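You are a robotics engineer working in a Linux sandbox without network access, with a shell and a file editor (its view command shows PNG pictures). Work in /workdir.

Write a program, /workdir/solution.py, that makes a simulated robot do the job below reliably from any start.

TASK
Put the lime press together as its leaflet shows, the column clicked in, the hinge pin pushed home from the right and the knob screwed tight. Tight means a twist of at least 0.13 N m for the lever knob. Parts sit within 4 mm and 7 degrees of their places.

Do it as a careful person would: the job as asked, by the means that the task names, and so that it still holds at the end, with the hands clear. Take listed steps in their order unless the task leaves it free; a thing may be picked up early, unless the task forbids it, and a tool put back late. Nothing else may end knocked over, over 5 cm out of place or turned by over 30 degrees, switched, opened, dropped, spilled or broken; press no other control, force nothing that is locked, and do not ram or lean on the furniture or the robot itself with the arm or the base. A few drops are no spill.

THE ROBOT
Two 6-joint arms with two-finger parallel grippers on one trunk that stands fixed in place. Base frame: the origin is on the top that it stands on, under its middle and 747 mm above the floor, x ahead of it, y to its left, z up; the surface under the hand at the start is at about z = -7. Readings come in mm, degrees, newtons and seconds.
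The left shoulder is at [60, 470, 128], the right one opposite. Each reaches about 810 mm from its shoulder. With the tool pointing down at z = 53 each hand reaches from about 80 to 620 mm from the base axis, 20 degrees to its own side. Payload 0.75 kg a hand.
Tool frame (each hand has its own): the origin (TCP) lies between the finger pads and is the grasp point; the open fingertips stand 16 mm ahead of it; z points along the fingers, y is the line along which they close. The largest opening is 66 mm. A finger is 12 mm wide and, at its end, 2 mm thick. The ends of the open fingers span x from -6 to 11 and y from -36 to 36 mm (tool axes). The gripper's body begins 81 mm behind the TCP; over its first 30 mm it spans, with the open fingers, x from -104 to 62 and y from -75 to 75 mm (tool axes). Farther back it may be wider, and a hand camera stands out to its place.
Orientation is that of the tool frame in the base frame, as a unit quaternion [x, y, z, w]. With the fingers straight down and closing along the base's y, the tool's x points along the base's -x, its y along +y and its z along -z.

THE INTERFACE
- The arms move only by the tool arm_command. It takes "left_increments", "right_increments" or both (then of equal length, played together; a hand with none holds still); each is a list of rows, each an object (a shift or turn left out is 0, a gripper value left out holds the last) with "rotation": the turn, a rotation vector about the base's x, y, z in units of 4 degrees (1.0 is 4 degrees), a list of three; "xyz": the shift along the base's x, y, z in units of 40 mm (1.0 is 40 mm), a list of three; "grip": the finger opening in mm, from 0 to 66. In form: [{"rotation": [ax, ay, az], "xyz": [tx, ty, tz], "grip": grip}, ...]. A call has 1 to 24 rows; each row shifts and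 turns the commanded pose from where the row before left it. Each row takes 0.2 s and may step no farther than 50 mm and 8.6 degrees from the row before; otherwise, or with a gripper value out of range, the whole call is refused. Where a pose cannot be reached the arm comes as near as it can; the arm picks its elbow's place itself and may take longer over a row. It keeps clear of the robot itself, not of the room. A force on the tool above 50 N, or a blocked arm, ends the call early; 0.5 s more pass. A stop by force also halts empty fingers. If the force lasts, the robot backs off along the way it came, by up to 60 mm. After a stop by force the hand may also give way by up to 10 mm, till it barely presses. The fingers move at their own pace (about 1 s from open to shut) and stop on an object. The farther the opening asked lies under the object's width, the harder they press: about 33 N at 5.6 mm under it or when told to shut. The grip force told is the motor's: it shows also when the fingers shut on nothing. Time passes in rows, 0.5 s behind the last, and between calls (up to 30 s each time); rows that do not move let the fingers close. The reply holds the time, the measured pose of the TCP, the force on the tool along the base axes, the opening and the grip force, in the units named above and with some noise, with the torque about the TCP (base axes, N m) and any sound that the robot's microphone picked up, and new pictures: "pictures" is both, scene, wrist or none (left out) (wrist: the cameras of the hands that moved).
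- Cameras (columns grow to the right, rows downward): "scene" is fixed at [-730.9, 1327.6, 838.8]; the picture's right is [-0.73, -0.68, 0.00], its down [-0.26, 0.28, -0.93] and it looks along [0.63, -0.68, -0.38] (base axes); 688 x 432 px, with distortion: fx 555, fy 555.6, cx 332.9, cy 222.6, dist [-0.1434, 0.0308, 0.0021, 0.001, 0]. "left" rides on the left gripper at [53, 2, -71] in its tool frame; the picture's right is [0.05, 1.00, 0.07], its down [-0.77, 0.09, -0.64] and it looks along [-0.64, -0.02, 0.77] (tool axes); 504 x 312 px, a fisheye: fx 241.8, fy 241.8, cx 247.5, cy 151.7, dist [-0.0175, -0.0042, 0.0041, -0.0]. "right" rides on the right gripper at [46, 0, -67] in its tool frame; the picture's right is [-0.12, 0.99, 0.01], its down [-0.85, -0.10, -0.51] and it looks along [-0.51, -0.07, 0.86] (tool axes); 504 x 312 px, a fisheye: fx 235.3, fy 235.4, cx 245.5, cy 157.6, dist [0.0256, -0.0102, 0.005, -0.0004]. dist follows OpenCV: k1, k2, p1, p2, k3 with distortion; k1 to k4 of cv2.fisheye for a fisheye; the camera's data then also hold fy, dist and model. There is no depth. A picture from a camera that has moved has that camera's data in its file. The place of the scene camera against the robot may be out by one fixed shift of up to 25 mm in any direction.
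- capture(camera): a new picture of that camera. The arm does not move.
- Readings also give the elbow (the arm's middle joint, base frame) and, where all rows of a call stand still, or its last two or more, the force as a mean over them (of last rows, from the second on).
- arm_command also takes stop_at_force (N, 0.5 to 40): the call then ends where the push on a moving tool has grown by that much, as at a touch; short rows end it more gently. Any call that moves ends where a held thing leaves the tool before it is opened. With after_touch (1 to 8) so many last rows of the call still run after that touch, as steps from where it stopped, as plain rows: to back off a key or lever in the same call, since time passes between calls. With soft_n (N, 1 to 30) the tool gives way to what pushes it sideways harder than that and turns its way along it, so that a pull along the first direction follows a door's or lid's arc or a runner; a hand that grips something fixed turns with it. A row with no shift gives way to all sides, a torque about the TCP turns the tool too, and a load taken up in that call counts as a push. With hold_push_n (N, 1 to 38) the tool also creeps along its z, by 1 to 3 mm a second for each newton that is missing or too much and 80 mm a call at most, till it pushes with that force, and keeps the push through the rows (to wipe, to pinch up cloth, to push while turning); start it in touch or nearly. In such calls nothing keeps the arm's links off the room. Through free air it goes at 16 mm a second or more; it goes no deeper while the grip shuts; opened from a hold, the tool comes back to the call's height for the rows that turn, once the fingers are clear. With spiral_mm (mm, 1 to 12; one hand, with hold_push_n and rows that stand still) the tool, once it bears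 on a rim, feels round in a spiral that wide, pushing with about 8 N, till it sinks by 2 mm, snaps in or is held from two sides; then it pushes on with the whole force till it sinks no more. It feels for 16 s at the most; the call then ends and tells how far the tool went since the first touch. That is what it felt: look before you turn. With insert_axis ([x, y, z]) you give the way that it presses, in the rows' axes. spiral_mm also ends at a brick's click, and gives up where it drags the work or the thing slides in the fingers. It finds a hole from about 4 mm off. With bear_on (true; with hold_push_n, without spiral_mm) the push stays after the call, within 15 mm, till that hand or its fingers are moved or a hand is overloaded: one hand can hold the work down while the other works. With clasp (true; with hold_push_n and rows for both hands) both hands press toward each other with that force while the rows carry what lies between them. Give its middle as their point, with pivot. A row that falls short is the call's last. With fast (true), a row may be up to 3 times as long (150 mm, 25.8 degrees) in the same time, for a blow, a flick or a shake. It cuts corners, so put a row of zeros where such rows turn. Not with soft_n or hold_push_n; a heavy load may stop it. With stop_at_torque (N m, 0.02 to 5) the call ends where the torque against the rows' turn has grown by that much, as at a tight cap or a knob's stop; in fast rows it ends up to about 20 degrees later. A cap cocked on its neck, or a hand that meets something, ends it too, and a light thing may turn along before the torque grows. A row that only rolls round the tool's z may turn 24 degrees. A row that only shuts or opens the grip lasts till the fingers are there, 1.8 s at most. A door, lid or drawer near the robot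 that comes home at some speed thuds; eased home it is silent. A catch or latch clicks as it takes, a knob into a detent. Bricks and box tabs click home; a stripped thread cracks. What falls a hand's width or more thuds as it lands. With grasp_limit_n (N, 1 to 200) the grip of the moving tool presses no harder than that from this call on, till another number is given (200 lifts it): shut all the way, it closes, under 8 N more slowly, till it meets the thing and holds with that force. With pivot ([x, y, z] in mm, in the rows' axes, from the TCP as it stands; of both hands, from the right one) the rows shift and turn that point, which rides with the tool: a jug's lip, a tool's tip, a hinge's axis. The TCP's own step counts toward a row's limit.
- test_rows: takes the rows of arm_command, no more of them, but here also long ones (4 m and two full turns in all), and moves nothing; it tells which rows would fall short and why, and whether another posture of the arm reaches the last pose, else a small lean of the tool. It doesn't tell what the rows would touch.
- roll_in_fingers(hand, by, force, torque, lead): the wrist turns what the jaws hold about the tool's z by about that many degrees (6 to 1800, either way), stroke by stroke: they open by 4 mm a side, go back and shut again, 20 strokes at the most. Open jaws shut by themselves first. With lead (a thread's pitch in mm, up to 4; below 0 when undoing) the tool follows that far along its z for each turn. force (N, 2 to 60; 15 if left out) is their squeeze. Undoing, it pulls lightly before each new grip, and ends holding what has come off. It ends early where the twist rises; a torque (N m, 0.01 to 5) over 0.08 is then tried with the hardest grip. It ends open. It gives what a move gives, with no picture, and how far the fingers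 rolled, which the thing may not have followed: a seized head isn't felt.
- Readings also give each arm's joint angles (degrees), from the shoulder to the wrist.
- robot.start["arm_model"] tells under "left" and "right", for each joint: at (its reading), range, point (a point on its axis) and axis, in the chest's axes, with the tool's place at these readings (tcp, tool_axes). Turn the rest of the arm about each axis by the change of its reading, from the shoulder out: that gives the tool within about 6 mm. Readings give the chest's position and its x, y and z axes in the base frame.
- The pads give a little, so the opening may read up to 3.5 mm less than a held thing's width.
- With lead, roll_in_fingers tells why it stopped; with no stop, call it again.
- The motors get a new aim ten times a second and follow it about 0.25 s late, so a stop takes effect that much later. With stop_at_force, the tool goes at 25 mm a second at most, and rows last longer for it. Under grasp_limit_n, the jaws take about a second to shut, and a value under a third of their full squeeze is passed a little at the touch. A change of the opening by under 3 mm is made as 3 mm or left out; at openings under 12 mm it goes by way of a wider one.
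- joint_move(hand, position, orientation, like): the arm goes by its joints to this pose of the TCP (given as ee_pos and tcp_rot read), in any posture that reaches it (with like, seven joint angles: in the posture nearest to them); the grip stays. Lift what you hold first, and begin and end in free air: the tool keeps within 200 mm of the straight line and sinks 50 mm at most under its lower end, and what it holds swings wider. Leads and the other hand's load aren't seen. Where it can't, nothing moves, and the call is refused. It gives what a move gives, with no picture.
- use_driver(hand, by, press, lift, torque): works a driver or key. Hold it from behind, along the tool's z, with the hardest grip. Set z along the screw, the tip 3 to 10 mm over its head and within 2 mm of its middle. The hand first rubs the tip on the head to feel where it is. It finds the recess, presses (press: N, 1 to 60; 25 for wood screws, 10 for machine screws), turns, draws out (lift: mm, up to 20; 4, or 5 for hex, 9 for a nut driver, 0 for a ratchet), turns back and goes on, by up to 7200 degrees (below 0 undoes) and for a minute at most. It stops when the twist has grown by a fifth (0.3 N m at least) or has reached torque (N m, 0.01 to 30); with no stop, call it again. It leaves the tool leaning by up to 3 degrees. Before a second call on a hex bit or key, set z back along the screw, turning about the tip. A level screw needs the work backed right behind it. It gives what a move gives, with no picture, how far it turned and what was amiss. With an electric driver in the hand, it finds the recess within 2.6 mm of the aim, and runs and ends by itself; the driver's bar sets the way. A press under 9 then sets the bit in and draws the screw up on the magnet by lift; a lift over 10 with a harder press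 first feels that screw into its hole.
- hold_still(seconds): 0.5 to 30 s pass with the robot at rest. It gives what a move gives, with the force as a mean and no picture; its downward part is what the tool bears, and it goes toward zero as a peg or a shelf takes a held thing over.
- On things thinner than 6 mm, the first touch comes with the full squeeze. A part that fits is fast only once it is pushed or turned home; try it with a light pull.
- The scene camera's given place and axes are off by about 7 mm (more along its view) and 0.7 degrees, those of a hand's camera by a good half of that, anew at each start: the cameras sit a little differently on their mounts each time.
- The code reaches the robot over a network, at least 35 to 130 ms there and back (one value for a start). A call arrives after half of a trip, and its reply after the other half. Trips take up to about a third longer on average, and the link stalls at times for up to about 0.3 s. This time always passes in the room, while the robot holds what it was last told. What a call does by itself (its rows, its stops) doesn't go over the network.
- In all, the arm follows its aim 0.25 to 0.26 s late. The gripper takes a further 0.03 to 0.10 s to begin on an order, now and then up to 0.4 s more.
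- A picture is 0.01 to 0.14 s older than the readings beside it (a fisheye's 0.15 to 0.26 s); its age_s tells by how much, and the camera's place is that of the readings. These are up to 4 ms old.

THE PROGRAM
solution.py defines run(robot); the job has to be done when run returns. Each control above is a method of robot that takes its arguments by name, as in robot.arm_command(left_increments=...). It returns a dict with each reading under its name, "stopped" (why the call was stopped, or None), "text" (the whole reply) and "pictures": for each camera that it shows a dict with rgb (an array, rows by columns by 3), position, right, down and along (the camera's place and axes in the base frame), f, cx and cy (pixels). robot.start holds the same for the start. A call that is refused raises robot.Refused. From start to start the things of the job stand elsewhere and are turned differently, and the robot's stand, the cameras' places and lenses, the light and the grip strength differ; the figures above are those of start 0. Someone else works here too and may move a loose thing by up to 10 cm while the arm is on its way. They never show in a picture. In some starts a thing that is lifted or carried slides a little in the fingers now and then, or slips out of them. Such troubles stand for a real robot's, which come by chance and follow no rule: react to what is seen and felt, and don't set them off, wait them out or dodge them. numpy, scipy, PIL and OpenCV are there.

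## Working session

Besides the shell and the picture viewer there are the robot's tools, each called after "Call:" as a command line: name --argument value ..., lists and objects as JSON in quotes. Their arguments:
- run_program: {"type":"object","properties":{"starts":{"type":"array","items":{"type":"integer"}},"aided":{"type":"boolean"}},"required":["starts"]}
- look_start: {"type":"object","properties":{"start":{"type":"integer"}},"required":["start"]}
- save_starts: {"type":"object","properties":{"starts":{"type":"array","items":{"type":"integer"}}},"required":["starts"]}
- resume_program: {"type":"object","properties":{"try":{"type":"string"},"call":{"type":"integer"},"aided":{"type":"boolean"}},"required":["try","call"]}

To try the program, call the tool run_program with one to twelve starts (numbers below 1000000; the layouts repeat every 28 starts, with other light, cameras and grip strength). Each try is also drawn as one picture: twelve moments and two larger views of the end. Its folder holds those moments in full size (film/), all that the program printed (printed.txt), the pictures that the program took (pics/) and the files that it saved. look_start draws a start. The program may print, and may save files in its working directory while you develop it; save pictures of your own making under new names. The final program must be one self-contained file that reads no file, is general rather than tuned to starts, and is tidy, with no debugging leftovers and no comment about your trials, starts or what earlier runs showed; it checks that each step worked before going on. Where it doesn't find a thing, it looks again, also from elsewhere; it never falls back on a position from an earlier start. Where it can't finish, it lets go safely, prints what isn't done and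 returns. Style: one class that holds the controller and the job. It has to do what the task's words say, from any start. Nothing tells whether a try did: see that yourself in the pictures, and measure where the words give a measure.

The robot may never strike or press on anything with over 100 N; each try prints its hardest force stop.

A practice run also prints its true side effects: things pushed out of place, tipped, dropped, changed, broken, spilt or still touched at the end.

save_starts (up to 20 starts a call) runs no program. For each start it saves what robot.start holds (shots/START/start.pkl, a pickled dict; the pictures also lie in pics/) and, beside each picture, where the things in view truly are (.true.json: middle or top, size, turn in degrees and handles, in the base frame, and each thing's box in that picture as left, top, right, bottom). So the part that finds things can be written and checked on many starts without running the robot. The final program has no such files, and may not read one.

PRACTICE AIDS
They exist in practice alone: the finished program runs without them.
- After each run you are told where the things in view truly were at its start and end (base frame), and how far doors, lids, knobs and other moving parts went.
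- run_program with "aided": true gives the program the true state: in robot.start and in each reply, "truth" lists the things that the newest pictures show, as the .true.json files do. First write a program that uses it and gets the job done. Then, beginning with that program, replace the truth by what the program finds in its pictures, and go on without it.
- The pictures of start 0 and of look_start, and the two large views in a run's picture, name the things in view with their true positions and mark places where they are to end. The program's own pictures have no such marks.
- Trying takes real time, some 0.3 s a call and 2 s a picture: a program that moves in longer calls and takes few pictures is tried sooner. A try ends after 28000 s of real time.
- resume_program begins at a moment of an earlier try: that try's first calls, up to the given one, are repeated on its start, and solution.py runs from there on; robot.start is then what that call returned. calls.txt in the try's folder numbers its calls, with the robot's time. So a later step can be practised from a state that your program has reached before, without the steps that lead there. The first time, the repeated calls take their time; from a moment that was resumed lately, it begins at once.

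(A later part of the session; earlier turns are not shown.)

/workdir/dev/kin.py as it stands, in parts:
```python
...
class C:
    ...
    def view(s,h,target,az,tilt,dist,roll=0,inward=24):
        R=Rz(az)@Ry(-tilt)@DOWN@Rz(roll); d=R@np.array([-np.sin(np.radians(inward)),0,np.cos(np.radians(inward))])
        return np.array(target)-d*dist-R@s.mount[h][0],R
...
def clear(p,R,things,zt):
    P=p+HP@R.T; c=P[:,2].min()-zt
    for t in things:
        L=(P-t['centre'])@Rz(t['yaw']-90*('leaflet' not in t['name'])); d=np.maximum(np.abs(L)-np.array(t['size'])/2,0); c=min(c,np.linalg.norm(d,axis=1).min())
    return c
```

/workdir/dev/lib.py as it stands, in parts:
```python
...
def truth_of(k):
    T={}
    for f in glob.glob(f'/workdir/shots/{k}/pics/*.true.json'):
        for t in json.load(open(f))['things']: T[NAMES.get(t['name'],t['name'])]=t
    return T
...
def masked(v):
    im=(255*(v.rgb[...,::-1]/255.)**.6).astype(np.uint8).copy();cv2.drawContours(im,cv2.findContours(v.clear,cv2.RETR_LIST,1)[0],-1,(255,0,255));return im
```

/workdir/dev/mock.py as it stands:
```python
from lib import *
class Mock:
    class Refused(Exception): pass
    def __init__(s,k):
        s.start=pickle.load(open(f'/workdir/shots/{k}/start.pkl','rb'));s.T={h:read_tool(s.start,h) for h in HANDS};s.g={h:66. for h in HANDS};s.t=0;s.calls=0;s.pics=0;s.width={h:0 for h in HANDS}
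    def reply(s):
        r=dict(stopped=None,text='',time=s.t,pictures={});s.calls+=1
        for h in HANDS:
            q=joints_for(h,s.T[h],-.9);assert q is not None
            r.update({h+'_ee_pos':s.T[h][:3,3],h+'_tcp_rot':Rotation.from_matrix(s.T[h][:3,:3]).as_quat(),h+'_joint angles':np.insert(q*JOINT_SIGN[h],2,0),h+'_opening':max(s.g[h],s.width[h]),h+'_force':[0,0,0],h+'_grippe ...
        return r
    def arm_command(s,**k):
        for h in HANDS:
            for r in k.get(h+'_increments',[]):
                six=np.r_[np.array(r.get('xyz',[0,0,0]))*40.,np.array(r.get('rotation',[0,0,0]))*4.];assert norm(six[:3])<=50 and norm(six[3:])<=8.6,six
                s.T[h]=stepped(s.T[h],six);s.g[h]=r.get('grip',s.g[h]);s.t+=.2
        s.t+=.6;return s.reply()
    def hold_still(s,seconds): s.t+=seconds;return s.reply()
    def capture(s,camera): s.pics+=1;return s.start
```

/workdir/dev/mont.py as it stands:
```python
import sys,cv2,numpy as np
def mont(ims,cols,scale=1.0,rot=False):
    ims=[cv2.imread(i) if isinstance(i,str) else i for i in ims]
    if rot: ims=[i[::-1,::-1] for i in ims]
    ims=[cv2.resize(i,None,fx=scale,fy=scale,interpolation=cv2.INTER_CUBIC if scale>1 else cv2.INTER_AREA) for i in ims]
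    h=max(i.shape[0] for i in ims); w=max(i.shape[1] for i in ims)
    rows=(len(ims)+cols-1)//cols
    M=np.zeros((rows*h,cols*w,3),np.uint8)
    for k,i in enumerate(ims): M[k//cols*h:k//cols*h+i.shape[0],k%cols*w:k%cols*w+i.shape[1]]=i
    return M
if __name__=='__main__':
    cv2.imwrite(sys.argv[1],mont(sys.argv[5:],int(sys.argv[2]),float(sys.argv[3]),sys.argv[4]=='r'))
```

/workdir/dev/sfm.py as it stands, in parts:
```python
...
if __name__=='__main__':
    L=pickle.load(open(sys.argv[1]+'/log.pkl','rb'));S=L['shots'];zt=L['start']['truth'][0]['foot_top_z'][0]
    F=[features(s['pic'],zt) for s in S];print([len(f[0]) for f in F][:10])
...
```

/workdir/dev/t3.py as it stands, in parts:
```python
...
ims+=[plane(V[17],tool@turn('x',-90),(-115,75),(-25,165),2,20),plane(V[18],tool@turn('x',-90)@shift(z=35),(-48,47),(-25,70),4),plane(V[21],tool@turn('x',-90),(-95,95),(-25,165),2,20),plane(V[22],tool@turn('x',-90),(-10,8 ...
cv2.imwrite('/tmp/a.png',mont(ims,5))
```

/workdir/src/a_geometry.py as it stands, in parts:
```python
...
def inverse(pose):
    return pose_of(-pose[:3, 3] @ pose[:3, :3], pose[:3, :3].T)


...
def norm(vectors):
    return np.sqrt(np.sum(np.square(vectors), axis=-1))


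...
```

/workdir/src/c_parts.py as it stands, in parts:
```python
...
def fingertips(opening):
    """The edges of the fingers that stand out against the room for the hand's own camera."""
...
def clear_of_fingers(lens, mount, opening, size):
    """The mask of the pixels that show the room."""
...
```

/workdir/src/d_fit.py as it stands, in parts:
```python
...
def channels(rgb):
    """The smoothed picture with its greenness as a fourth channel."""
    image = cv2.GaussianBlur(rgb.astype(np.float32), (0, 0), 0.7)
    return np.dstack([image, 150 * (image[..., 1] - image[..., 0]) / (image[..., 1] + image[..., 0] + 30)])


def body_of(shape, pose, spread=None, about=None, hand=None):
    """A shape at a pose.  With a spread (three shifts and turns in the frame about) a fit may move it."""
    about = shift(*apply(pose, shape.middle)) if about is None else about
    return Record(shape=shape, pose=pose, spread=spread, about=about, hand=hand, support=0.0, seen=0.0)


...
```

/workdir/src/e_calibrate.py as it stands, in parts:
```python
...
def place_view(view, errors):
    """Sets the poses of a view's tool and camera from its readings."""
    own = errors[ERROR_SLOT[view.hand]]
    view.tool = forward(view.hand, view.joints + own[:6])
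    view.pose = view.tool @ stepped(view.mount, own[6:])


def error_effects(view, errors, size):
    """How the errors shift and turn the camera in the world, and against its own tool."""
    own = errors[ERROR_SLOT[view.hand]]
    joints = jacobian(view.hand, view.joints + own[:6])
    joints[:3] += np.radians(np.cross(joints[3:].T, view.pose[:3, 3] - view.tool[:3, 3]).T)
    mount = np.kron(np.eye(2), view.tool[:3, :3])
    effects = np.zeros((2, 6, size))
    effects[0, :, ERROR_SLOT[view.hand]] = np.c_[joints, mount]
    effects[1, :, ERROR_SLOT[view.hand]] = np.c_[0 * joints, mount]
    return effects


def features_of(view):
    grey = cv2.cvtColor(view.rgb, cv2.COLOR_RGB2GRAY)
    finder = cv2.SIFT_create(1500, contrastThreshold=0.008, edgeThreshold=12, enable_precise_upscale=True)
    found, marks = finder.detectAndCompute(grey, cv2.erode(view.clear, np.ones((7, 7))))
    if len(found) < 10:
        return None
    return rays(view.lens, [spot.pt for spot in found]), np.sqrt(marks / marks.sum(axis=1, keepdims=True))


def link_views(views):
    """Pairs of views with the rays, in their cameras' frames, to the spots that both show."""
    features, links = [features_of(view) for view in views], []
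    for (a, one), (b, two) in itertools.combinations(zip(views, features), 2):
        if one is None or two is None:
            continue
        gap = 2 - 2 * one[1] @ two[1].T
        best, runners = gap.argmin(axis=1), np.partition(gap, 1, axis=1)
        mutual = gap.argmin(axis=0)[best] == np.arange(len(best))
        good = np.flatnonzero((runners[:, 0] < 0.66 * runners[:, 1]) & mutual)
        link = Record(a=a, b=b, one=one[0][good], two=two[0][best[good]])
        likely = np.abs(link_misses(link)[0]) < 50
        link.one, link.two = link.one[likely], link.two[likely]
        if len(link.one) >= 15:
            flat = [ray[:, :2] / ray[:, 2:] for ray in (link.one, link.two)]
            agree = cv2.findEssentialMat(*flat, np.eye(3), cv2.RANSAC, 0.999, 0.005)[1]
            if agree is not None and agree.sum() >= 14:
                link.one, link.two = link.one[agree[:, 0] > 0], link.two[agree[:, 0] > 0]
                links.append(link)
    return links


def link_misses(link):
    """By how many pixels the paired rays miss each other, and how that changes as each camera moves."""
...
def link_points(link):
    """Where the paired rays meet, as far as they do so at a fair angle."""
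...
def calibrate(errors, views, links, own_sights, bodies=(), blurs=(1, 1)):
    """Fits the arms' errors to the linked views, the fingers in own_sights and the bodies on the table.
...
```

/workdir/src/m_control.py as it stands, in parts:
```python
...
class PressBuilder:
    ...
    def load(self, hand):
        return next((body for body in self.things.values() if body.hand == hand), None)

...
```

Call:
run_program --starts '[0,1,3,6,9,10,13,15,18,19,22,26]' --aided true

```text
start 0: the program ran to its end; ended at 86 s after 54 calls; force stops 0; side effects: none; picture: runs/011_start0/film.png
truly, at the start (base frame, mm): lime press base middle [247.0, -92.0, 38.0], turned -75.0 degrees; steel juice cup middle [512.0, -79.0, 19.0], turned 71.0 degrees; funnel holder middle [301.0, -384.0, 6.0], turned -107.0 degrees; press funnel middle [502.0, 65.0, 12.0], turned -128.0 degrees; strainer cone middle [376.0, -2.0, 11.0], turned -55.0 degrees; return spring middle [328.0, -288.0, 16.0], turned 102.0 degrees; press head middle [474.0, -242.0, 9.0], turned -104.0 degrees; press lever middle [638.0, 182.0, 18.0], turned 17.0 degrees; hinge pin middle [355.0, 202.0, 12.0], turned 65.0 degrees; press column middle [451.0, 203.0, 90.0], turned 75.0 degrees; lever knob middle [209.0, 163.0, 8.0], turned -103.0 degrees; blue clay cup middle [386.0, 574.0, 18.0], turned -68.0 degrees; yellow clay cup middle [305.0, 555.0, 18.0], turned -98.0 degrees; deck rest middle [422.0, 760.0, -2.0], turned 101.0 degrees; green clay cup middle [352.0, 447.0, 18.0], turned -132.0 degrees; tasting carrier leaflet middle [644.0, 773.0, 131.0], turned -89.0 degrees
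truly, at the end (base frame, mm): lime press base middle [247.0, -92.0, 38.0], turned -75.0 degrees; steel juice cup middle [512.0, -79.0, 19.0], turned 71.0 degrees; funnel holder middle [301.0, -384.0, 6.0], turned -107.0 degrees; press funnel middle [502.0, 65.0, 12.0], turned -128.0 degrees; strainer cone middle [376.0, -2.0, 11.0], turned -55.0 degrees; return spring middle [328.0, -288.0, 16.0], turned 102.0 degrees; press head middle [474.0, -242.0, 9.0], turned -104.0 degrees; press lever middle [638.0, 182.0, 18.0], turned 17.0 degrees; hinge pin middle [355.0, 202.0, 12.0], turned 65.0 degrees; press column middle [451.0, 203.0, 90.0], turned 75.0 degrees; lever knob middle [209.0, 163.0, 8.0], turned -103.0 degrees; green clay cup middle [352.0, 447.0, 18.0], turned -132.0 degrees; yellow clay cup middle [305.0, 555.0, 18.0], turned -98.0 degrees; blue clay cup middle [386.0, 574.0, 18.0], turned -68.0 degrees; press parts rack middle [369.0, 181.0, 13.0], turned -105.0 degrees
61

start 1: the program ran to its end; ended at 88 s after 54 calls; force stops 0; side effects: none; picture: runs/011_start1/film.png
truly, at the start (base frame, mm): lime press base middle [315.0, -7.0, 41.0], turned 84.0 degrees; steel juice cup middle [240.0, -180.0, 23.0], turned -42.0 degrees; funnel holder middle [376.0, -202.0, 12.0], turned -80.0 degrees; press funnel middle [477.0, 255.0, 18.0], turned 100.0 degrees; strainer cone middle [376.0, -429.0, 16.0], turned 165.0 degrees; return spring middle [155.0, -245.0, 21.0], turned 46.0 degrees; press head middle [161.0, -46.0, 15.0], turned -25.0 degrees; press lever middle [187.0, 170.0, 23.0], turned -127.0 degrees; hinge pin middle [327.0, 291.0, 8.0], turned -2.0 degrees; press column middle [499.0, 172.0, 89.0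], turned 84.0 degrees; lever knob middle [95.0, 77.0, 14.0], turned 129.0 degrees; press parts rack middle [427.0, 141.0, 19.0], turned -96.0 degrees; lime press leaflet middle [563.0, -352.0, 130.0], turned -98.0 degrees; green clay cup middle [333.0, 395.0, 27.0], turned -129.0 degrees
truly, at the end (base frame, mm): lime press base middle [315.0, -7.0, 41.0], turned 84.0 degrees; steel juice cup middle [240.0, -180.0, 23.0], turned -42.0 degrees; funnel holder middle [376.0, -202.0, 12.0], turned -80.0 degrees; press funnel middle [477.0, 255.0, 18.0], turned 100.0 degrees; strainer cone middle [376.0, -429.0, 16.0], turned 165.0 degrees; return spring middle [155.0, -245.0, 21.0], turned 46.0 degrees; press head middle [161.0, -46.0, 15.0], turned -25.0 degrees; press lever middle [187.0, 170.0, 23.0], turned -127.0 degrees; hinge pin middle [327.0, 291.0, 8.0], turned -2.0 degrees; press column middle [499.0, 172.0, 89.0], turned 84.0 degrees; lever knob middle [95.0, 77.0, 14.0], turned 129.0 degrees; green clay cup middle [333.0, 395.0, 27.0], turned -129.0 degrees; yellow clay cup middle [332.0, 499.0, 27.0], turned -133.0 degrees; blue clay cup middle [436.0, 483.0, 27.0], turned -43.0 degrees; lime press leaflet middle [563.0, -352.0, 130.0], turned -98.0 degrees
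63

start 3: the program ran to its end; ended at 84 s after 54 calls; force stops 0; side effects: none; picture: runs/011_start3/film.png
truly, at the start (base frame, mm): lime press base middle [255.0, -73.0, 37.0], turned -92.0 degrees; steel juice cup middle [82.0, -281.0, 19.0], turned 86.0 degrees; funnel holder middle [346.0, -231.0, 7.0], turned -72.0 degrees; press funnel middle [135.0, 213.0, 11.0], turned -63.0 degrees; strainer cone middle [196.0, -366.0, 12.0], turned 127.0 degrees; return spring middle [190.0, -211.0, 16.0], turned -123.0 degrees; press head middle [332.0, -409.0, 10.0], turned -73.0 degrees; press lever middle [499.0, -26.0, 18.0], turned -127.0 degrees; hinge pin middle [379.0, 159.0, 3.0], turned 124.0 degrees; press column middle [304.0, 162.0, 87.0], turned 89.0 degrees; lever knob middle [124.0, -67.0, 9.0], turned 91.0 degrees; lime press leaflet middle [533.0, -368.0, 135.0], turned -95.0 degrees; blue clay cup middle [372.0, 481.0, 21.0], turned -127.0 degrees; yellow clay cup middle [290.0, 502.0, 21.0], turned -98.0 degrees; green clay cup middle [293.0, 368.0, 21.0], turned -56.0 degrees; deck rest middle [405.0, 703.0, 0.0], turned 80.0 degrees
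truly, at the end (base frame, mm): lime press base middle [255.0, -73.0, 37.0], turned -92.0 degrees; steel juice cup middle [82.0, -281.0, 19.0], turned 86.0 degrees; funnel holder middle [346.0, -231.0, 7.0], turned -72.0 degrees; press funnel middle [135.0, 213.0, 11.0], turned -63.0 degrees; strainer cone middle [196.0, -366.0, 12.0], turned 127.0 degrees; return spring middle [190.0, -211.0, 16.0], turned -123.0 degrees; press head middle [332.0, -409.0, 10.0], turned -73.0 degrees; press lever middle [499.0, -26.0, 18.0], turned -127.0 degrees; hinge pin middle [379.0, 159.0, 3.0], turned 124.0 degrees; press column middle [304.0, 162.0, 87.0], turned 89.0 degrees; lever knob middle [124.0, -67.0, 9.0], turned 91.0 degrees; green clay cup middle [293.0, 368.0, 21.0], turned -56.0 degrees; yellow clay cup middle [290.0, 502.0, 21.0], turned -98.0 degrees; blue clay cup middle [372.0, 481.0, 21.0], turned -127.0 degrees; lime press leaflet middle [533.0, -368.0, 135.0], turned -95.0 degrees
60

start 6: the program ran to its end; ended at 87 s after 54 calls; force stops 0; side effects: none; picture: runs/011_start6/film.png
truly, at the start (base frame, mm): lime press base middle [344.0, -84.0, 35.0], turned -85.0 degrees; steel juice cup middle [193.0, -67.0, 17.0], turned 150.0 degrees; funnel holder middle [272.0, -248.0, 5.0], turned -93.0 degrees; press funnel middle [548.0, 165.0, 11.0], turned 99.0 degrees; strainer cone middle [10.0, -181.0, 10.0], turned -119.0 degrees; return spring middle [195.0, -443.0, 14.0], turned 80.0 degrees; press head middle [335.0, -363.0, 8.0], turned -87.0 degrees; press lever middle [393.0, 145.0, 26.0], turned 68.0 degrees; hinge pin middle [458.0, 218.0, 4.0], turned 87.0 degrees; press column middle [489.0, 165.0, 85.0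], turned 70.0 degrees; lever knob middle [239.0, 48.0, 7.0], turned -89.0 degrees; press parts rack middle [409.0, 151.0, 12.0], turned -110.0 degrees; lime press leaflet middle [561.0, -326.0, 125.0], turned -91.0 degrees; green clay cup middle [341.0, 409.0, 19.0], turned -128.0 degrees
truly, at the end (base frame, mm): lime press base middle [344.0, -84.0, 35.0], turned -85.0 degrees; steel juice cup middle [193.0, -67.0, 17.0], turned 150.0 degrees; funnel holder middle [272.0, -248.0, 5.0], turned -93.0 degrees; press funnel middle [548.0, 165.0, 11.0], turned 99.0 degrees; strainer cone middle [10.0, -181.0, 10.0], turned -119.0 degrees; return spring middle [195.0, -443.0, 14.0], turned 80.0 degrees; press head middle [335.0, -363.0, 8.0], turned -87.0 degrees; press lever middle [393.0, 145.0, 26.0], turned 68.0 degrees; hinge pin middle [458.0, 218.0, 4.0], turned 87.0 degrees; press column middle [489.0, 165.0, 85.0], turned 70.0 degrees; lever knob middle [239.0, 48.0, 7.0], turned -89.0 degrees; green clay cup middle [341.0, 409.0, 19.0], turned -128.0 degrees; yellow clay cup middle [287.0, 520.0, 19.0], turned -100.0 degrees; blue clay cup middle [366.0, 493.0, 19.0], turned -119.0 degrees; lime press leaflet middle [561.0, -326.0, 125.0], turned -91.0 degrees; press parts rack middle [409.0, 151.0, 12.0], turned -110.0 degrees
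61

start 9: the program ran to its end; ended at 84 s after 54 calls; force stops 0; side effects: none; picture: runs/011_start9/film.png
truly, at the start (base frame, mm): lime press base middle [303.0, -168.0, 45.0], turned 75.0 degrees; steel juice cup middle [145.0, -156.0, 26.0], turned 102.0 degrees; funnel holder middle [402.0, -329.0, 13.0], turned 168.0 degrees; press funnel middle [406.0, 40.0, 30.0], turned 144.0 degrees; strainer cone middle [166.0, -289.0, 18.0], turned 108.0 degrees; return spring middle [296.0, -304.0, 23.0], turned -109.0 degrees; press head middle [287.0, -453.0, 17.0], turned 18.0 degrees; press lever middle [115.0, 58.0, 25.0], turned 166.0 degrees; hinge pin middle [374.0, 181.0, 20.0], turned -117.0 degrees; press column middle [455.0, 186.0, 97.0], turned 123.0 degrees; lever knob middle [296.0, -53.0, 15.0], turned -180.0 degrees; blue clay cup middle [420.0, 463.0, 24.0], turned -76.0 degrees; green clay cup middle [302.0, 425.0, 24.0], turned -128.0 degrees; yellow clay cup middle [244.0, 504.0, 24.0], turned -119.0 degrees; deck rest middle [419.0, 685.0, 5.0], turned -91.0 degrees; tasting carrier leaflet middle [655.0, 681.0, 132.0], turned -91.0 degrees
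truly, at the end (base frame, mm): lime press base middle [303.0, -168.0, 45.0], turned 75.0 degrees; steel juice cup middle [145.0, -156.0, 26.0], turned 102.0 degrees; funnel holder middle [402.0, -329.0, 13.0], turned 168.0 degrees; press funnel middle [406.0, 40.0, 30.0], turned 144.0 degrees; strainer cone middle [166.0, -289.0, 18.0], turned 108.0 degrees; return spring middle [296.0, -304.0, 23.0], turned -109.0 degrees; press head middle [287.0, -453.0, 17.0], turned 18.0 degrees; press lever middle [115.0, 58.0, 25.0], turned 166.0 degrees; hinge pin middle [374.0, 181.0, 20.0], turned -117.0 degrees; press column middle [455.0, 186.0, 97.0], turned 123.0 degrees; lever knob middle [296.0, -53.0, 15.0], turned -180.0 degrees; green clay cup middle [302.0, 425.0, 24.0], turned -128.0 degrees; yellow clay cup middle [244.0, 504.0, 24.0], turned -119.0 degrees; blue clay cup middle [420.0, 463.0, 24.0], turned -76.0 degrees; lime press leaflet middle [610.0, -382.0, 132.0], turned -91.0 degrees
59

start 10: the program ran to its end; ended at 87 s after 54 calls; force stops 0; side effects: none; picture: runs/011_start10/film.png
truly, at the start (base frame, mm): lime press base middle [354.0, -112.0, 34.0], turned -81.0 degrees; steel juice cup middle [193.0, -338.0, 17.0], turned -165.0 degrees; funnel holder middle [577.0, -100.0, 6.0], turned -150.0 degrees; press funnel middle [205.0, 58.0, 11.0], turned 171.0 degrees; strainer cone middle [472.0, -195.0, 10.0], turned 3.0 degrees; return spring middle [216.0, -435.0, 14.0], turned -126.0 degrees; press head middle [341.0, -390.0, 9.0], turned 127.0 degrees; press lever middle [527.0, 166.0, 16.0], turned 161.0 degrees; hinge pin middle [380.0, 72.0, 11.0], turned -120.0 degrees; press column middle [416.0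, 116.0, 80.0], turned 89.0 degrees; lever knob middle [215.0, -183.0, 8.0], turned -178.0 degrees; press parts rack middle [351.0, 80.0, 12.0], turned -91.0 degrees; green clay cup middle [358.0, 306.0, 21.0], turned -130.0 degrees; lime press leaflet middle [600.0, -414.0, 134.0], turned -94.0 degrees; yellow clay cup middle [271.0, 414.0, 21.0], turned -62.0 degrees
truly, at the end (base frame, mm): lime press base middle [354.0, -112.0, 34.0], turned -81.0 degrees; steel juice cup middle [193.0, -338.0, 17.0], turned -165.0 degrees; funnel holder middle [577.0, -100.0, 6.0], turned -150.0 degrees; press funnel middle [205.0, 58.0, 11.0], turned 171.0 degrees; strainer cone middle [472.0, -195.0, 10.0], turned 3.0 degrees; return spring middle [216.0, -435.0, 14.0], turned -126.0 degrees; press head middle [341.0, -390.0, 9.0], turned 127.0 degrees; press lever middle [527.0, 166.0, 16.0], turned 161.0 degrees; hinge pin middle [380.0, 72.0, 11.0], turned -120.0 degrees; press column middle [416.0, 116.0, 80.0], turned 89.0 degrees; lever knob middle [215.0, -183.0, 8.0], turned -178.0 degrees; yellow clay cup middle [271.0, 414.0, 21.0], turned -62.0 degrees; green clay cup middle [358.0, 306.0, 21.0], turned -130.0 degrees; blue clay cup middle [463.0, 436.0, 21.0], turned -64.0 degrees; lime press leaflet middle [600.0, -414.0, 134.0], turned -94.0 degrees
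61

start 13: the program ran to its end; ended at 88 s after 54 calls; force stops 0; side effects: none; picture: runs/011_start13/film.png
truly, at the start (base frame, mm): lime press base middle [394.0, -120.0, 37.0], turned -87.0 degrees; steel juice cup middle [252.0, -343.0, 19.0], turned 15.0 degrees; funnel holder middle [478.0, -279.0, 8.0], turned -91.0 degrees; press funnel middle [457.0, 218.0, 13.0], turned -22.0 degrees; strainer cone middle [143.0, -291.0, 12.0], turned -64.0 degrees; return spring middle [371.0, -267.0, 16.0], turned -36.0 degrees; press head middle [403.0, -380.0, 11.0], turned -78.0 degrees; press lever middle [555.0, -56.0, 19.0], turned 21.0 degrees; hinge pin middle [305.0, -9.0, 4.0], turned -156.0 degrees; press column middle [432.0, 123.0, 85.0], turned -95.0 degrees; lever knob middle [212.0, 5.0, 9.0], turned -126.0 degrees; blue clay cup middle [424.0, 409.0, 23.0], turned -80.0 degrees; green clay cup middle [332.0, 402.0, 23.0], turned -43.0 degrees; yellow clay cup middle [237.0, 430.0, 23.0], turned -147.0 degrees; deck rest middle [422.0, 718.0, 1.0], turned 81.0 degrees; tasting carrier leaflet middle [669.0, 672.0, 122.0], turned -92.0 degrees
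truly, at the end (base frame, mm): lime press base middle [394.0, -120.0, 37.0], turned -87.0 degrees; steel juice cup middle [252.0, -343.0, 19.0], turned 15.0 degrees; funnel holder middle [478.0, -279.0, 8.0], turned -91.0 degrees; press funnel middle [457.0, 218.0, 13.0], turned -22.0 degrees; strainer cone middle [143.0, -291.0, 12.0], turned -64.0 degrees; return spring middle [371.0, -267.0, 16.0], turned -36.0 degrees; press head middle [403.0, -380.0, 11.0], turned -78.0 degrees; press lever middle [555.0, -56.0, 19.0], turned 21.0 degrees; hinge pin middle [305.0, -9.0, 4.0], turned -156.0 degrees; press column middle [432.0, 123.0, 85.0], turned -95.0 degrees; lever knob middle [212.0, 5.0, 9.0], turned -126.0 degrees; green clay cup middle [332.0, 402.0, 23.0], turned -43.0 degrees; yellow clay cup middle [237.0, 430.0, 23.0], turned -147.0 degrees; blue clay cup middle [424.0, 409.0, 23.0], turned -80.0 degrees
60

start 15: the program ran to its end; ended at 87 s after 54 calls; force stops 0; side effects: none; picture: runs/011_start15/film.png
truly, at the start (base frame, mm): lime press base middle [317.0, -23.0, 36.0], turned -171.0 degrees; steel juice cup middle [105.0, -143.0, 19.0], turned 33.0 degrees; funnel holder middle [268.0, -178.0, 8.0], turned -104.0 degrees; press funnel middle [464.0, 58.0, 14.0], turned 147.0 degrees; strainer cone middle [322.0, -297.0, 13.0], turned -107.0 degrees; return spring middle [196.0, 29.0, 17.0], turned 110.0 degrees; press head middle [204.0, -392.0, 11.0], turned 36.0 degrees; press lever middle [125.0, 168.0, 28.0], turned 86.0 degrees; hinge pin middle [228.0, 314.0, 4.0], turned -63.0 degrees; press column middle [230.0, 198.0, 83.0], turned 73.0 degrees; lever knob middle [125.0, 25.0, 10.0], turned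 48.0 degrees; lime press leaflet middle [529.0, -272.0, 137.0], turned -92.0 degrees; press parts rack middle [156.0, 182.0, 15.0], turned -107.0 degrees
truly, at the end (base frame, mm): lime press base middle [317.0, -23.0, 36.0], turned -171.0 degrees; steel juice cup middle [105.0, -143.0, 19.0], turned 33.0 degrees; funnel holder middle [268.0, -178.0, 8.0], turned -104.0 degrees; press funnel middle [464.0, 58.0, 14.0], turned 147.0 degrees; strainer cone middle [322.0, -297.0, 13.0], turned -107.0 degrees; return spring middle [196.0, 29.0, 17.0], turned 110.0 degrees; press head middle [204.0, -392.0, 11.0], turned 36.0 degrees; press lever middle [125.0, 168.0, 28.0], turned 86.0 degrees; hinge pin middle [228.0, 314.0, 4.0], turned -63.0 degrees; press column middle [230.0, 198.0, 83.0], turned 73.0 degrees; lever knob middle [125.0, 25.0, 10.0], turned 48.0 degrees; green clay cup middle [307.0, 435.0, 22.0], turned -107.0 degrees; blue clay cup middle [287.0, 557.0, 22.0], turned -128.0 degrees; yellow clay cup middle [222.0, 597.0, 22.0], turned -99.0 degrees; lime press leaflet middle [529.0, -272.0, 137.0], turned -92.0 degrees; press parts rack middle [156.0, 182.0, 15.0], turned -107.0 degrees
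60

start 18: the program ran to its end; ended at 90 s after 54 calls; force stops 0; side effects: none; picture: runs/011_start18/film.png
truly, at the start (base frame, mm): lime press base middle [370.0, -89.0, 45.0], turned -72.0 degrees; steel juice cup middle [153.0, -100.0, 26.0], turned -177.0 degrees; funnel holder middle [435.0, -239.0, 13.0], turned -121.0 degrees; press funnel middle [532.0, 18.0, 19.0], turned -51.0 degrees; strainer cone middle [238.0, -269.0, 18.0], turned 128.0 degrees; return spring middle [348.0, -369.0, 23.0], turned -7.0 degrees; press head middle [467.0, -398.0, 16.0], turned -25.0 degrees; press lever middle [311.0, 291.0, 25.0], turned -65.0 degrees; hinge pin middle [279.0, 58.0, 19.0], turned 160.0 degrees; press column middle [422.0, 158.0, 97.0], turned -80.0 degrees; lever knob middle [219.0, -17.0, 15.0], turned -29.0 degrees; press parts rack middle [352.0, 111.0, 20.0], turned -86.0 degrees; green clay cup middle [281.0, 347.0, 27.0], turned -41.0 degrees; lime press leaflet middle [655.0, -331.0, 141.0], turned -85.0 degrees
truly, at the end (base frame, mm): lime press base middle [370.0, -89.0, 45.0], turned -72.0 degrees; steel juice cup middle [153.0, -100.0, 26.0], turned -177.0 degrees; funnel holder middle [435.0, -239.0, 13.0], turned -121.0 degrees; press funnel middle [532.0, 18.0, 19.0], turned -51.0 degrees; strainer cone middle [238.0, -269.0, 18.0], turned 128.0 degrees; return spring middle [348.0, -369.0, 23.0], turned -7.0 degrees; press head middle [467.0, -398.0, 16.0], turned -25.0 degrees; press lever middle [311.0, 291.0, 25.0], turned -65.0 degrees; hinge pin middle [279.0, 58.0, 19.0], turned 160.0 degrees; press column middle [422.0, 158.0, 97.0], turned -80.0 degrees; lever knob middle [219.0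, -17.0, 15.0], turned -29.0 degrees; green clay cup middle [281.0, 347.0, 27.0], turned -41.0 degrees; yellow clay cup middle [213.0, 436.0, 27.0], turned -36.0 degrees; blue clay cup middle [357.0, 461.0, 27.0], turned -145.0 degrees
63

start 19: the program ran to its end; ended at 84 s after 54 calls; force stops 0; side effects: none; picture: runs/011_start19/film.png
truly, at the start (base frame, mm): lime press base middle [409.0, -95.0, 43.0], turned -100.0 degrees; steel juice cup middle [149.0, -292.0, 24.0], turned -12.0 degrees; funnel holder middle [444.0, -261.0, 11.0], turned -96.0 degrees; press funnel middle [381.0, 237.0, 17.0], turned 155.0 degrees; strainer cone middle [432.0, -499.0, 16.0], turned -89.0 degrees; return spring middle [291.0, -216.0, 21.0], turned 17.0 degrees; press head middle [415.0, -388.0, 14.0], turned -173.0 degrees; press lever middle [137.0, -124.0, 23.0], turned 12.0 degrees; hinge pin middle [325.0, 172.0, 17.0], turned -113.0 degrees; press column middle [416.0, 161.0, 97.0], turned 70.0 degrees; lever knob middle [213.0, -42.0, 13.0], turned -113.0 degrees; blue clay cup middle [391.0, 510.0, 23.0], turned -35.0 degrees; green clay cup middle [384.0, 390.0, 23.0], turned -31.0 degrees; yellow clay cup middle [284.0, 486.0, 23.0], turned -66.0 degrees; deck rest middle [403.0, 698.0, 3.0], turned -89.0 degrees; tasting carrier leaflet middle [639.0, 700.0, 138.0], turned -89.0 degrees
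truly, at the end (base frame, mm): lime press base middle [409.0, -95.0, 43.0], turned -100.0 degrees; steel juice cup middle [149.0, -292.0, 24.0], turned -12.0 degrees; funnel holder middle [444.0, -261.0, 11.0], turned -96.0 degrees; press funnel middle [381.0, 237.0, 17.0], turned 155.0 degrees; strainer cone middle [432.0, -499.0, 16.0], turned -89.0 degrees; return spring middle [291.0, -216.0, 21.0], turned 17.0 degrees; press head middle [415.0, -388.0, 14.0], turned -173.0 degrees; press lever middle [137.0, -124.0, 23.0], turned 12.0 degrees; hinge pin middle [325.0, 172.0, 17.0], turned -113.0 degrees; press column middle [416.0, 161.0, 97.0], turned 70.0 degrees; lever knob middle [213.0, -42.0, 13.0], turned -113.0 degrees; yellow clay cup middle [284.0, 486.0, 23.0], turned -66.0 degrees; green clay cup middle [384.0, 390.0, 23.0], turned -31.0 degrees; blue clay cup middle [391.0, 510.0, 23.0], turned -35.0 degrees; press parts rack middle [331.0, 147.0, 18.0], turned -110.0 degrees
60

start 22: the program ran to its end; ended at 86 s after 54 calls; force stops 0; side effects: none; picture: runs/011_start22/film.png
truly, at the start (base frame, mm): lime press base middle [394.0, -56.0, 38.0], turned -77.0 degrees; steel juice cup middle [295.0, -164.0, 19.0], turned -8.0 degrees; funnel holder middle [457.0, -214.0, 7.0], turned -114.0 degrees; press funnel middle [351.0, 218.0, 24.0], turned -85.0 degrees; strainer cone middle [232.0, -396.0, 12.0], turned -178.0 degrees; return spring middle [163.0, -201.0, 16.0], turned 19.0 degrees; press head middle [330.0, -358.0, 10.0], turned -171.0 degrees; press lever middle [569.0, 5.0, 19.0], turned 28.0 degrees; hinge pin middle [406.0, 302.0, 3.0], turned -166.0 degrees; press column middle [414.0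, 221.0, 89.0], turned 101.0 degrees; lever knob middle [255.0, -20.0, 9.0], turned -18.0 degrees; press parts rack middle [352.0, 167.0, 14.0], turned -79.0 degrees; lime press leaflet middle [671.0, -304.0, 120.0], turned -83.0 degrees; green clay cup middle [357.0, 448.0, 22.0], turned -53.0 degrees
truly, at the end (base frame, mm): lime press base middle [394.0, -56.0, 38.0], turned -77.0 degrees; steel juice cup middle [295.0, -164.0, 19.0], turned -8.0 degrees; funnel holder middle [457.0, -214.0, 7.0], turned -114.0 degrees; press funnel middle [351.0, 218.0, 24.0], turned -85.0 degrees; strainer cone middle [232.0, -396.0, 12.0], turned -178.0 degrees; return spring middle [163.0, -201.0, 16.0], turned 19.0 degrees; press head middle [330.0, -358.0, 10.0], turned -171.0 degrees; press lever middle [569.0, 5.0, 19.0], turned 28.0 degrees; hinge pin middle [406.0, 302.0, 3.0], turned -166.0 degrees; press column middle [414.0, 221.0, 89.0], turned 101.0 degrees; lever knob middle [255.0, -20.0, 9.0], turned -18.0 degrees; green clay cup middle [357.0, 448.0, 22.0], turned -53.0 degrees; yellow clay cup middle [228.0, 515.0, 22.0], turned -45.0 degrees; blue clay cup middle [349.0, 600.0, 22.0], turned -117.0 degrees; press parts rack middle [352.0, 167.0, 14.0], turned -79.0 degrees
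58

start 26: the program ran to its end; ended at 84 s after 54 calls; force stops 0; side effects: none; picture: runs/011_start26/film.png
truly, at the start (base frame, mm): lime press base middle [430.0, -197.0, 36.0], turned -58.0 degrees; steel juice cup middle [263.0, -315.0, 18.0], turned -11.0 degrees; funnel holder middle [626.0, -44.0, 6.0], turned -37.0 degrees; press funnel middle [442.0, 184.0, 12.0], turned -65.0 degrees; strainer cone middle [200.0, -524.0, 11.0], turned 155.0 degrees; return spring middle [276.0, -482.0, 15.0], turned -148.0 degrees; press head middle [453.0, -400.0, 9.0], turned 36.0 degrees; press lever middle [331.0, -45.0, 17.0], turned 111.0 degrees; hinge pin middle [301.0, 111.0, 12.0], turned -90.0 degrees; press column middle [333.0, 98.0, 88.0], turned 92.0 degrees; lever knob middle [224.0, -137.0, 7.0], turned -61.0 degrees; blue clay cup middle [337.0, 480.0, 18.0], turned -128.0 degrees; yellow clay cup middle [279.0, 371.0, 18.0], turned -25.0 degrees; green clay cup middle [358.0, 313.0, 18.0], turned -45.0 degrees; tasting carrier leaflet middle [580.0, 668.0, 121.0], turned -84.0 degrees; deck rest middle [334.0, 692.0, -2.0], turned -100.0 degrees
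truly, at the end (base frame, mm): lime press base middle [430.0, -197.0, 36.0], turned -58.0 degrees; steel juice cup middle [263.0, -315.0, 18.0], turned -11.0 degrees; funnel holder middle [626.0, -44.0, 6.0], turned -37.0 degrees; press funnel middle [442.0, 184.0, 12.0], turned -65.0 degrees; strainer cone middle [200.0, -524.0, 11.0], turned 155.0 degrees; return spring middle [276.0, -482.0, 15.0], turned -148.0 degrees; press head middle [453.0, -400.0, 9.0], turned 36.0 degrees; press lever middle [331.0, -45.0, 17.0], turned 111.0 degrees; hinge pin middle [301.0, 111.0, 12.0], turned -90.0 degrees; press column middle [333.0, 98.0, 88.0], turned 92.0 degrees; lever knob middle [224.0, -137.0, 7.0], turned -61.0 degrees; yellow clay cup middle [279.0, 371.0, 18.0], turned -25.0 degrees; blue clay cup middle [337.0, 480.0, 18.0], turned -128.0 degrees; green clay cup middle [358.0, 313.0, 18.0], turned -45.0 degrees
58
```

```bash
cd /workdir; ls runs runs/011_start0; cat runs/011_start0/calls.txt | cut -c1-150 | head -8
```

```text
runs:
002_start1
004_start0
005_start11
006_start11
007_start26
008_start11
009_start11
010_start22
010_start3
011_start0
011_start1
011_start10
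011_start13
011_start15
011_start18
011_start19
011_start22
011_start26
011_start3
011_start6
011_start9

runs/011_start0:
calls.txt
film
film.png
pics
printed.txt
solution.py
survey.pkl
1 3.1 s arm_command
2 5.9 s arm_command
3 9.1 s arm_command
4 10.1 s hold_still
5 10.2 s capture
6 14.8 s arm_command
7 15.8 s hold_still
8 15.9 s capture
```

```bash
cd /workdir
python3 - <<'E'
p='/workdir/src/e_calibrate.py';s=open(p).read()
s=s.replace('''def error_effects(''','''def prepare(view, errors):
    """Readies a new view for fitting."""
    place_view(view, errors)
    view.clear = clear_of_fingers(view.lens, inverse(view.tool) @ view.pose, view.opening, view.rgb.shape)
    view.image = channels(view.rgb)
    steps = norm(view.image[::2, 1::2] - view.image[::2, ::2])
    view.grain = 1.5 + 2 * np.percentile(steps[view.clear[::2, ::2] > 0], 35)
    return view


def finger_sight(views):
    """A view in which the room is evened out, so that only the open fingers show."""
    image = channels(np.percentile([view.rgb for view in views], 65, axis=0))
    return Record(**{**vars(views[0]), "image": image, "grain": 12.0,
                     "clear": np.pad(np.ones(np.subtract(image.shape[:2], 8), np.uint8), 4),
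                     "fingers": body_of(fingertips(views[0].opening), np.eye(4), hand=views[0].hand)})


def error_effects(''')
s=s.replace("cv2.RANSAC, 0.999, 0.005)","cv2.RANSAC, 0.99, 0.005, 120)").replace("SIFT_create(1500","SIFT_create(1000")
open(p,'w').write(s)
E
cd dev && cat >> lib.py <<'E'
K12=[0,1,3,6,9,10,13,15,18,19,22,26]
def survey_of(k): return pickle.load(open(f'/workdir/runs/011_start{k}/survey.pkl','rb'))[0]
E
cat > t5.py <<'E'
from lib import *
ims=[];out={}
for k in K12:
    V=survey_of(k);t=time.time();T=truth_of(k)
    sights=[finger_sight([v for v in V if v.hand==h]) for h in HANDS]
    e=calibrate(np.zeros(24),[],[],sights,blurs=(12,8,4,2,1))[0];t1=time.time()
    sup=[]
    for s in sights: fit([s],[s.fingers],blurs=(1,));sup.append(s.fingers.support)
    for v in V: prepare(v,e)
    links=link_views(V);t2=time.time()
    e=calibrate(e,V,links,sights,blurs=(20,8,3,1.2,.7))[0];t3=time.time()
    P=np.concatenate([link_points(l) for l in links]);P=P[(np.abs(P[:,2])<25)&(P[:,0]>0)&(P[:,0]<700)]
    m=np.concatenate([link_misses(l)[0] for l in links]);z=np.median(P[:,2]);Q=P[np.abs(P[:,2]-z)<5]
    print(k,np.array(sup),len(links),sum(l.a.hand!=l.b.hand for l in links),len(m),np.median(np.abs(m)).round(2),'table',len(Q),np.median(Q[:,2]).round(1),T['base']['foot_top_z'][0],np.linalg.lstsq(np.c_[Q[:,:2]/500,np.ones(len(Q))],Q[:,2])[0][:2],'grain',round(V[0].grain,1),round(V[-1].grain,1),'t',np.diff([t,t1,t2,t3]).round(1),'maxerr',np.abs(e.reshape(2,4,3)).max((0,2)))
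    ims.append(masked(V[8+k%2]));out[k]=e,np.median(Q[:,2]),[(V.index(l.a) if 0 else [id(v) for v in V].index(id(l.a)),[id(v) for v in V].index(id(l.b)),l.one,l.two) for l in links]
pickle.dump(out,open('cal12.pkl','wb'));cv2.imwrite('/tmp/a.png',mont(ims,3))
E
python3 t5.py
```

```text
0 [0.74 0.73] 57 17 1426 0.24 table 202 8.6 -7.0 [ 2.12 -0.05] grain 4.9 4.6 t [0.2 2.  0.3] maxerr [1.07 3.03 3.48 0.38]
1 [0.73 0.73] 67 21 2557 0.2 table 266 11.2 -1.0 [-0.11 -2.53] grain 5.1 3.2 t [0.1 2.1 0.4] maxerr [0.47 2.77 8.4  0.27]
3 [0.73 0.73] 55 15 2173 0.18 table 179 8.6 -6.0 [ 4.76 -1.42] grain 4.1 2.8 t [0.1 1.8 0.3] maxerr [0.44 2.15 3.72 0.32]
6 [0.74 0.73] 62 17 2801 0.18 table 229 8.8 -8.0 [ 2.56 -0.59] grain 3.9 4.1 t [0.1 2.  0.4] maxerr [1.09 4.24 6.79 0.44]
9 [0.74 0.73] 55 15 1762 0.2 table 207 12.6 0.0 [ 0.1  -1.15] grain 5.3 4.6 t [0.1 1.9 0.3] maxerr [1.03 3.33 2.82 0.59]
10 [0.73 0.74] 54 9 1681 0.24 table 284 3.0 -6.0 [ 4.89 -0.53] grain 4.3 3.5 t [0.1 2.2 0.3] maxerr [0.52 4.74 2.89 0.37]
13 [0.73 0.74] 49 12 1630 0.24 table 277 3.3 -5.0 [ 1.25 -0.19] grain 4.5 3.6 t [0.1 2.  0.3] maxerr [0.92 2.83 4.12 0.5 ]
15 [0.73 0.73] 54 13 1896 0.23 table 129 6.1 -4.0 [-0.15 -0.8 ] grain 4.5 2.9 t [0.1 1.7 0.3] maxerr [0.6  4.64 4.04 0.5 ]
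18 [0.74 0.74] 57 16 1693 0.24 table 204 10.0 0.0 [ 0.99 -0.35] grain 4.3 3.6 t [0.1 1.8 0.3] maxerr [0.46 2.98 4.97 0.33]
19 [0.73 0.73] 72 28 2266 0.22 table 318 10.5 -3.0 [2.37 0.08] grain 3.9 2.8 t [0.1 1.9 0.4] maxerr [0.71 2.25 6.13 0.27]
22 [0.74 0.74] 50 13 1440 0.2 table 218 6.4 -6.0 [ 0.52 -0.82] grain 4.9 2.7 t [0.1 1.9 0.3] maxerr [0.91 3.66 6.1  0.49]
26 [0.73 0.73] 53 11 1445 0.25 table 157 5.5 -8.0 [ 0.77 -1.17] grain 4.4 3.8 t [0.1 2.1 0.3] maxerr [0.42 2.99 9.02 0.33]
```

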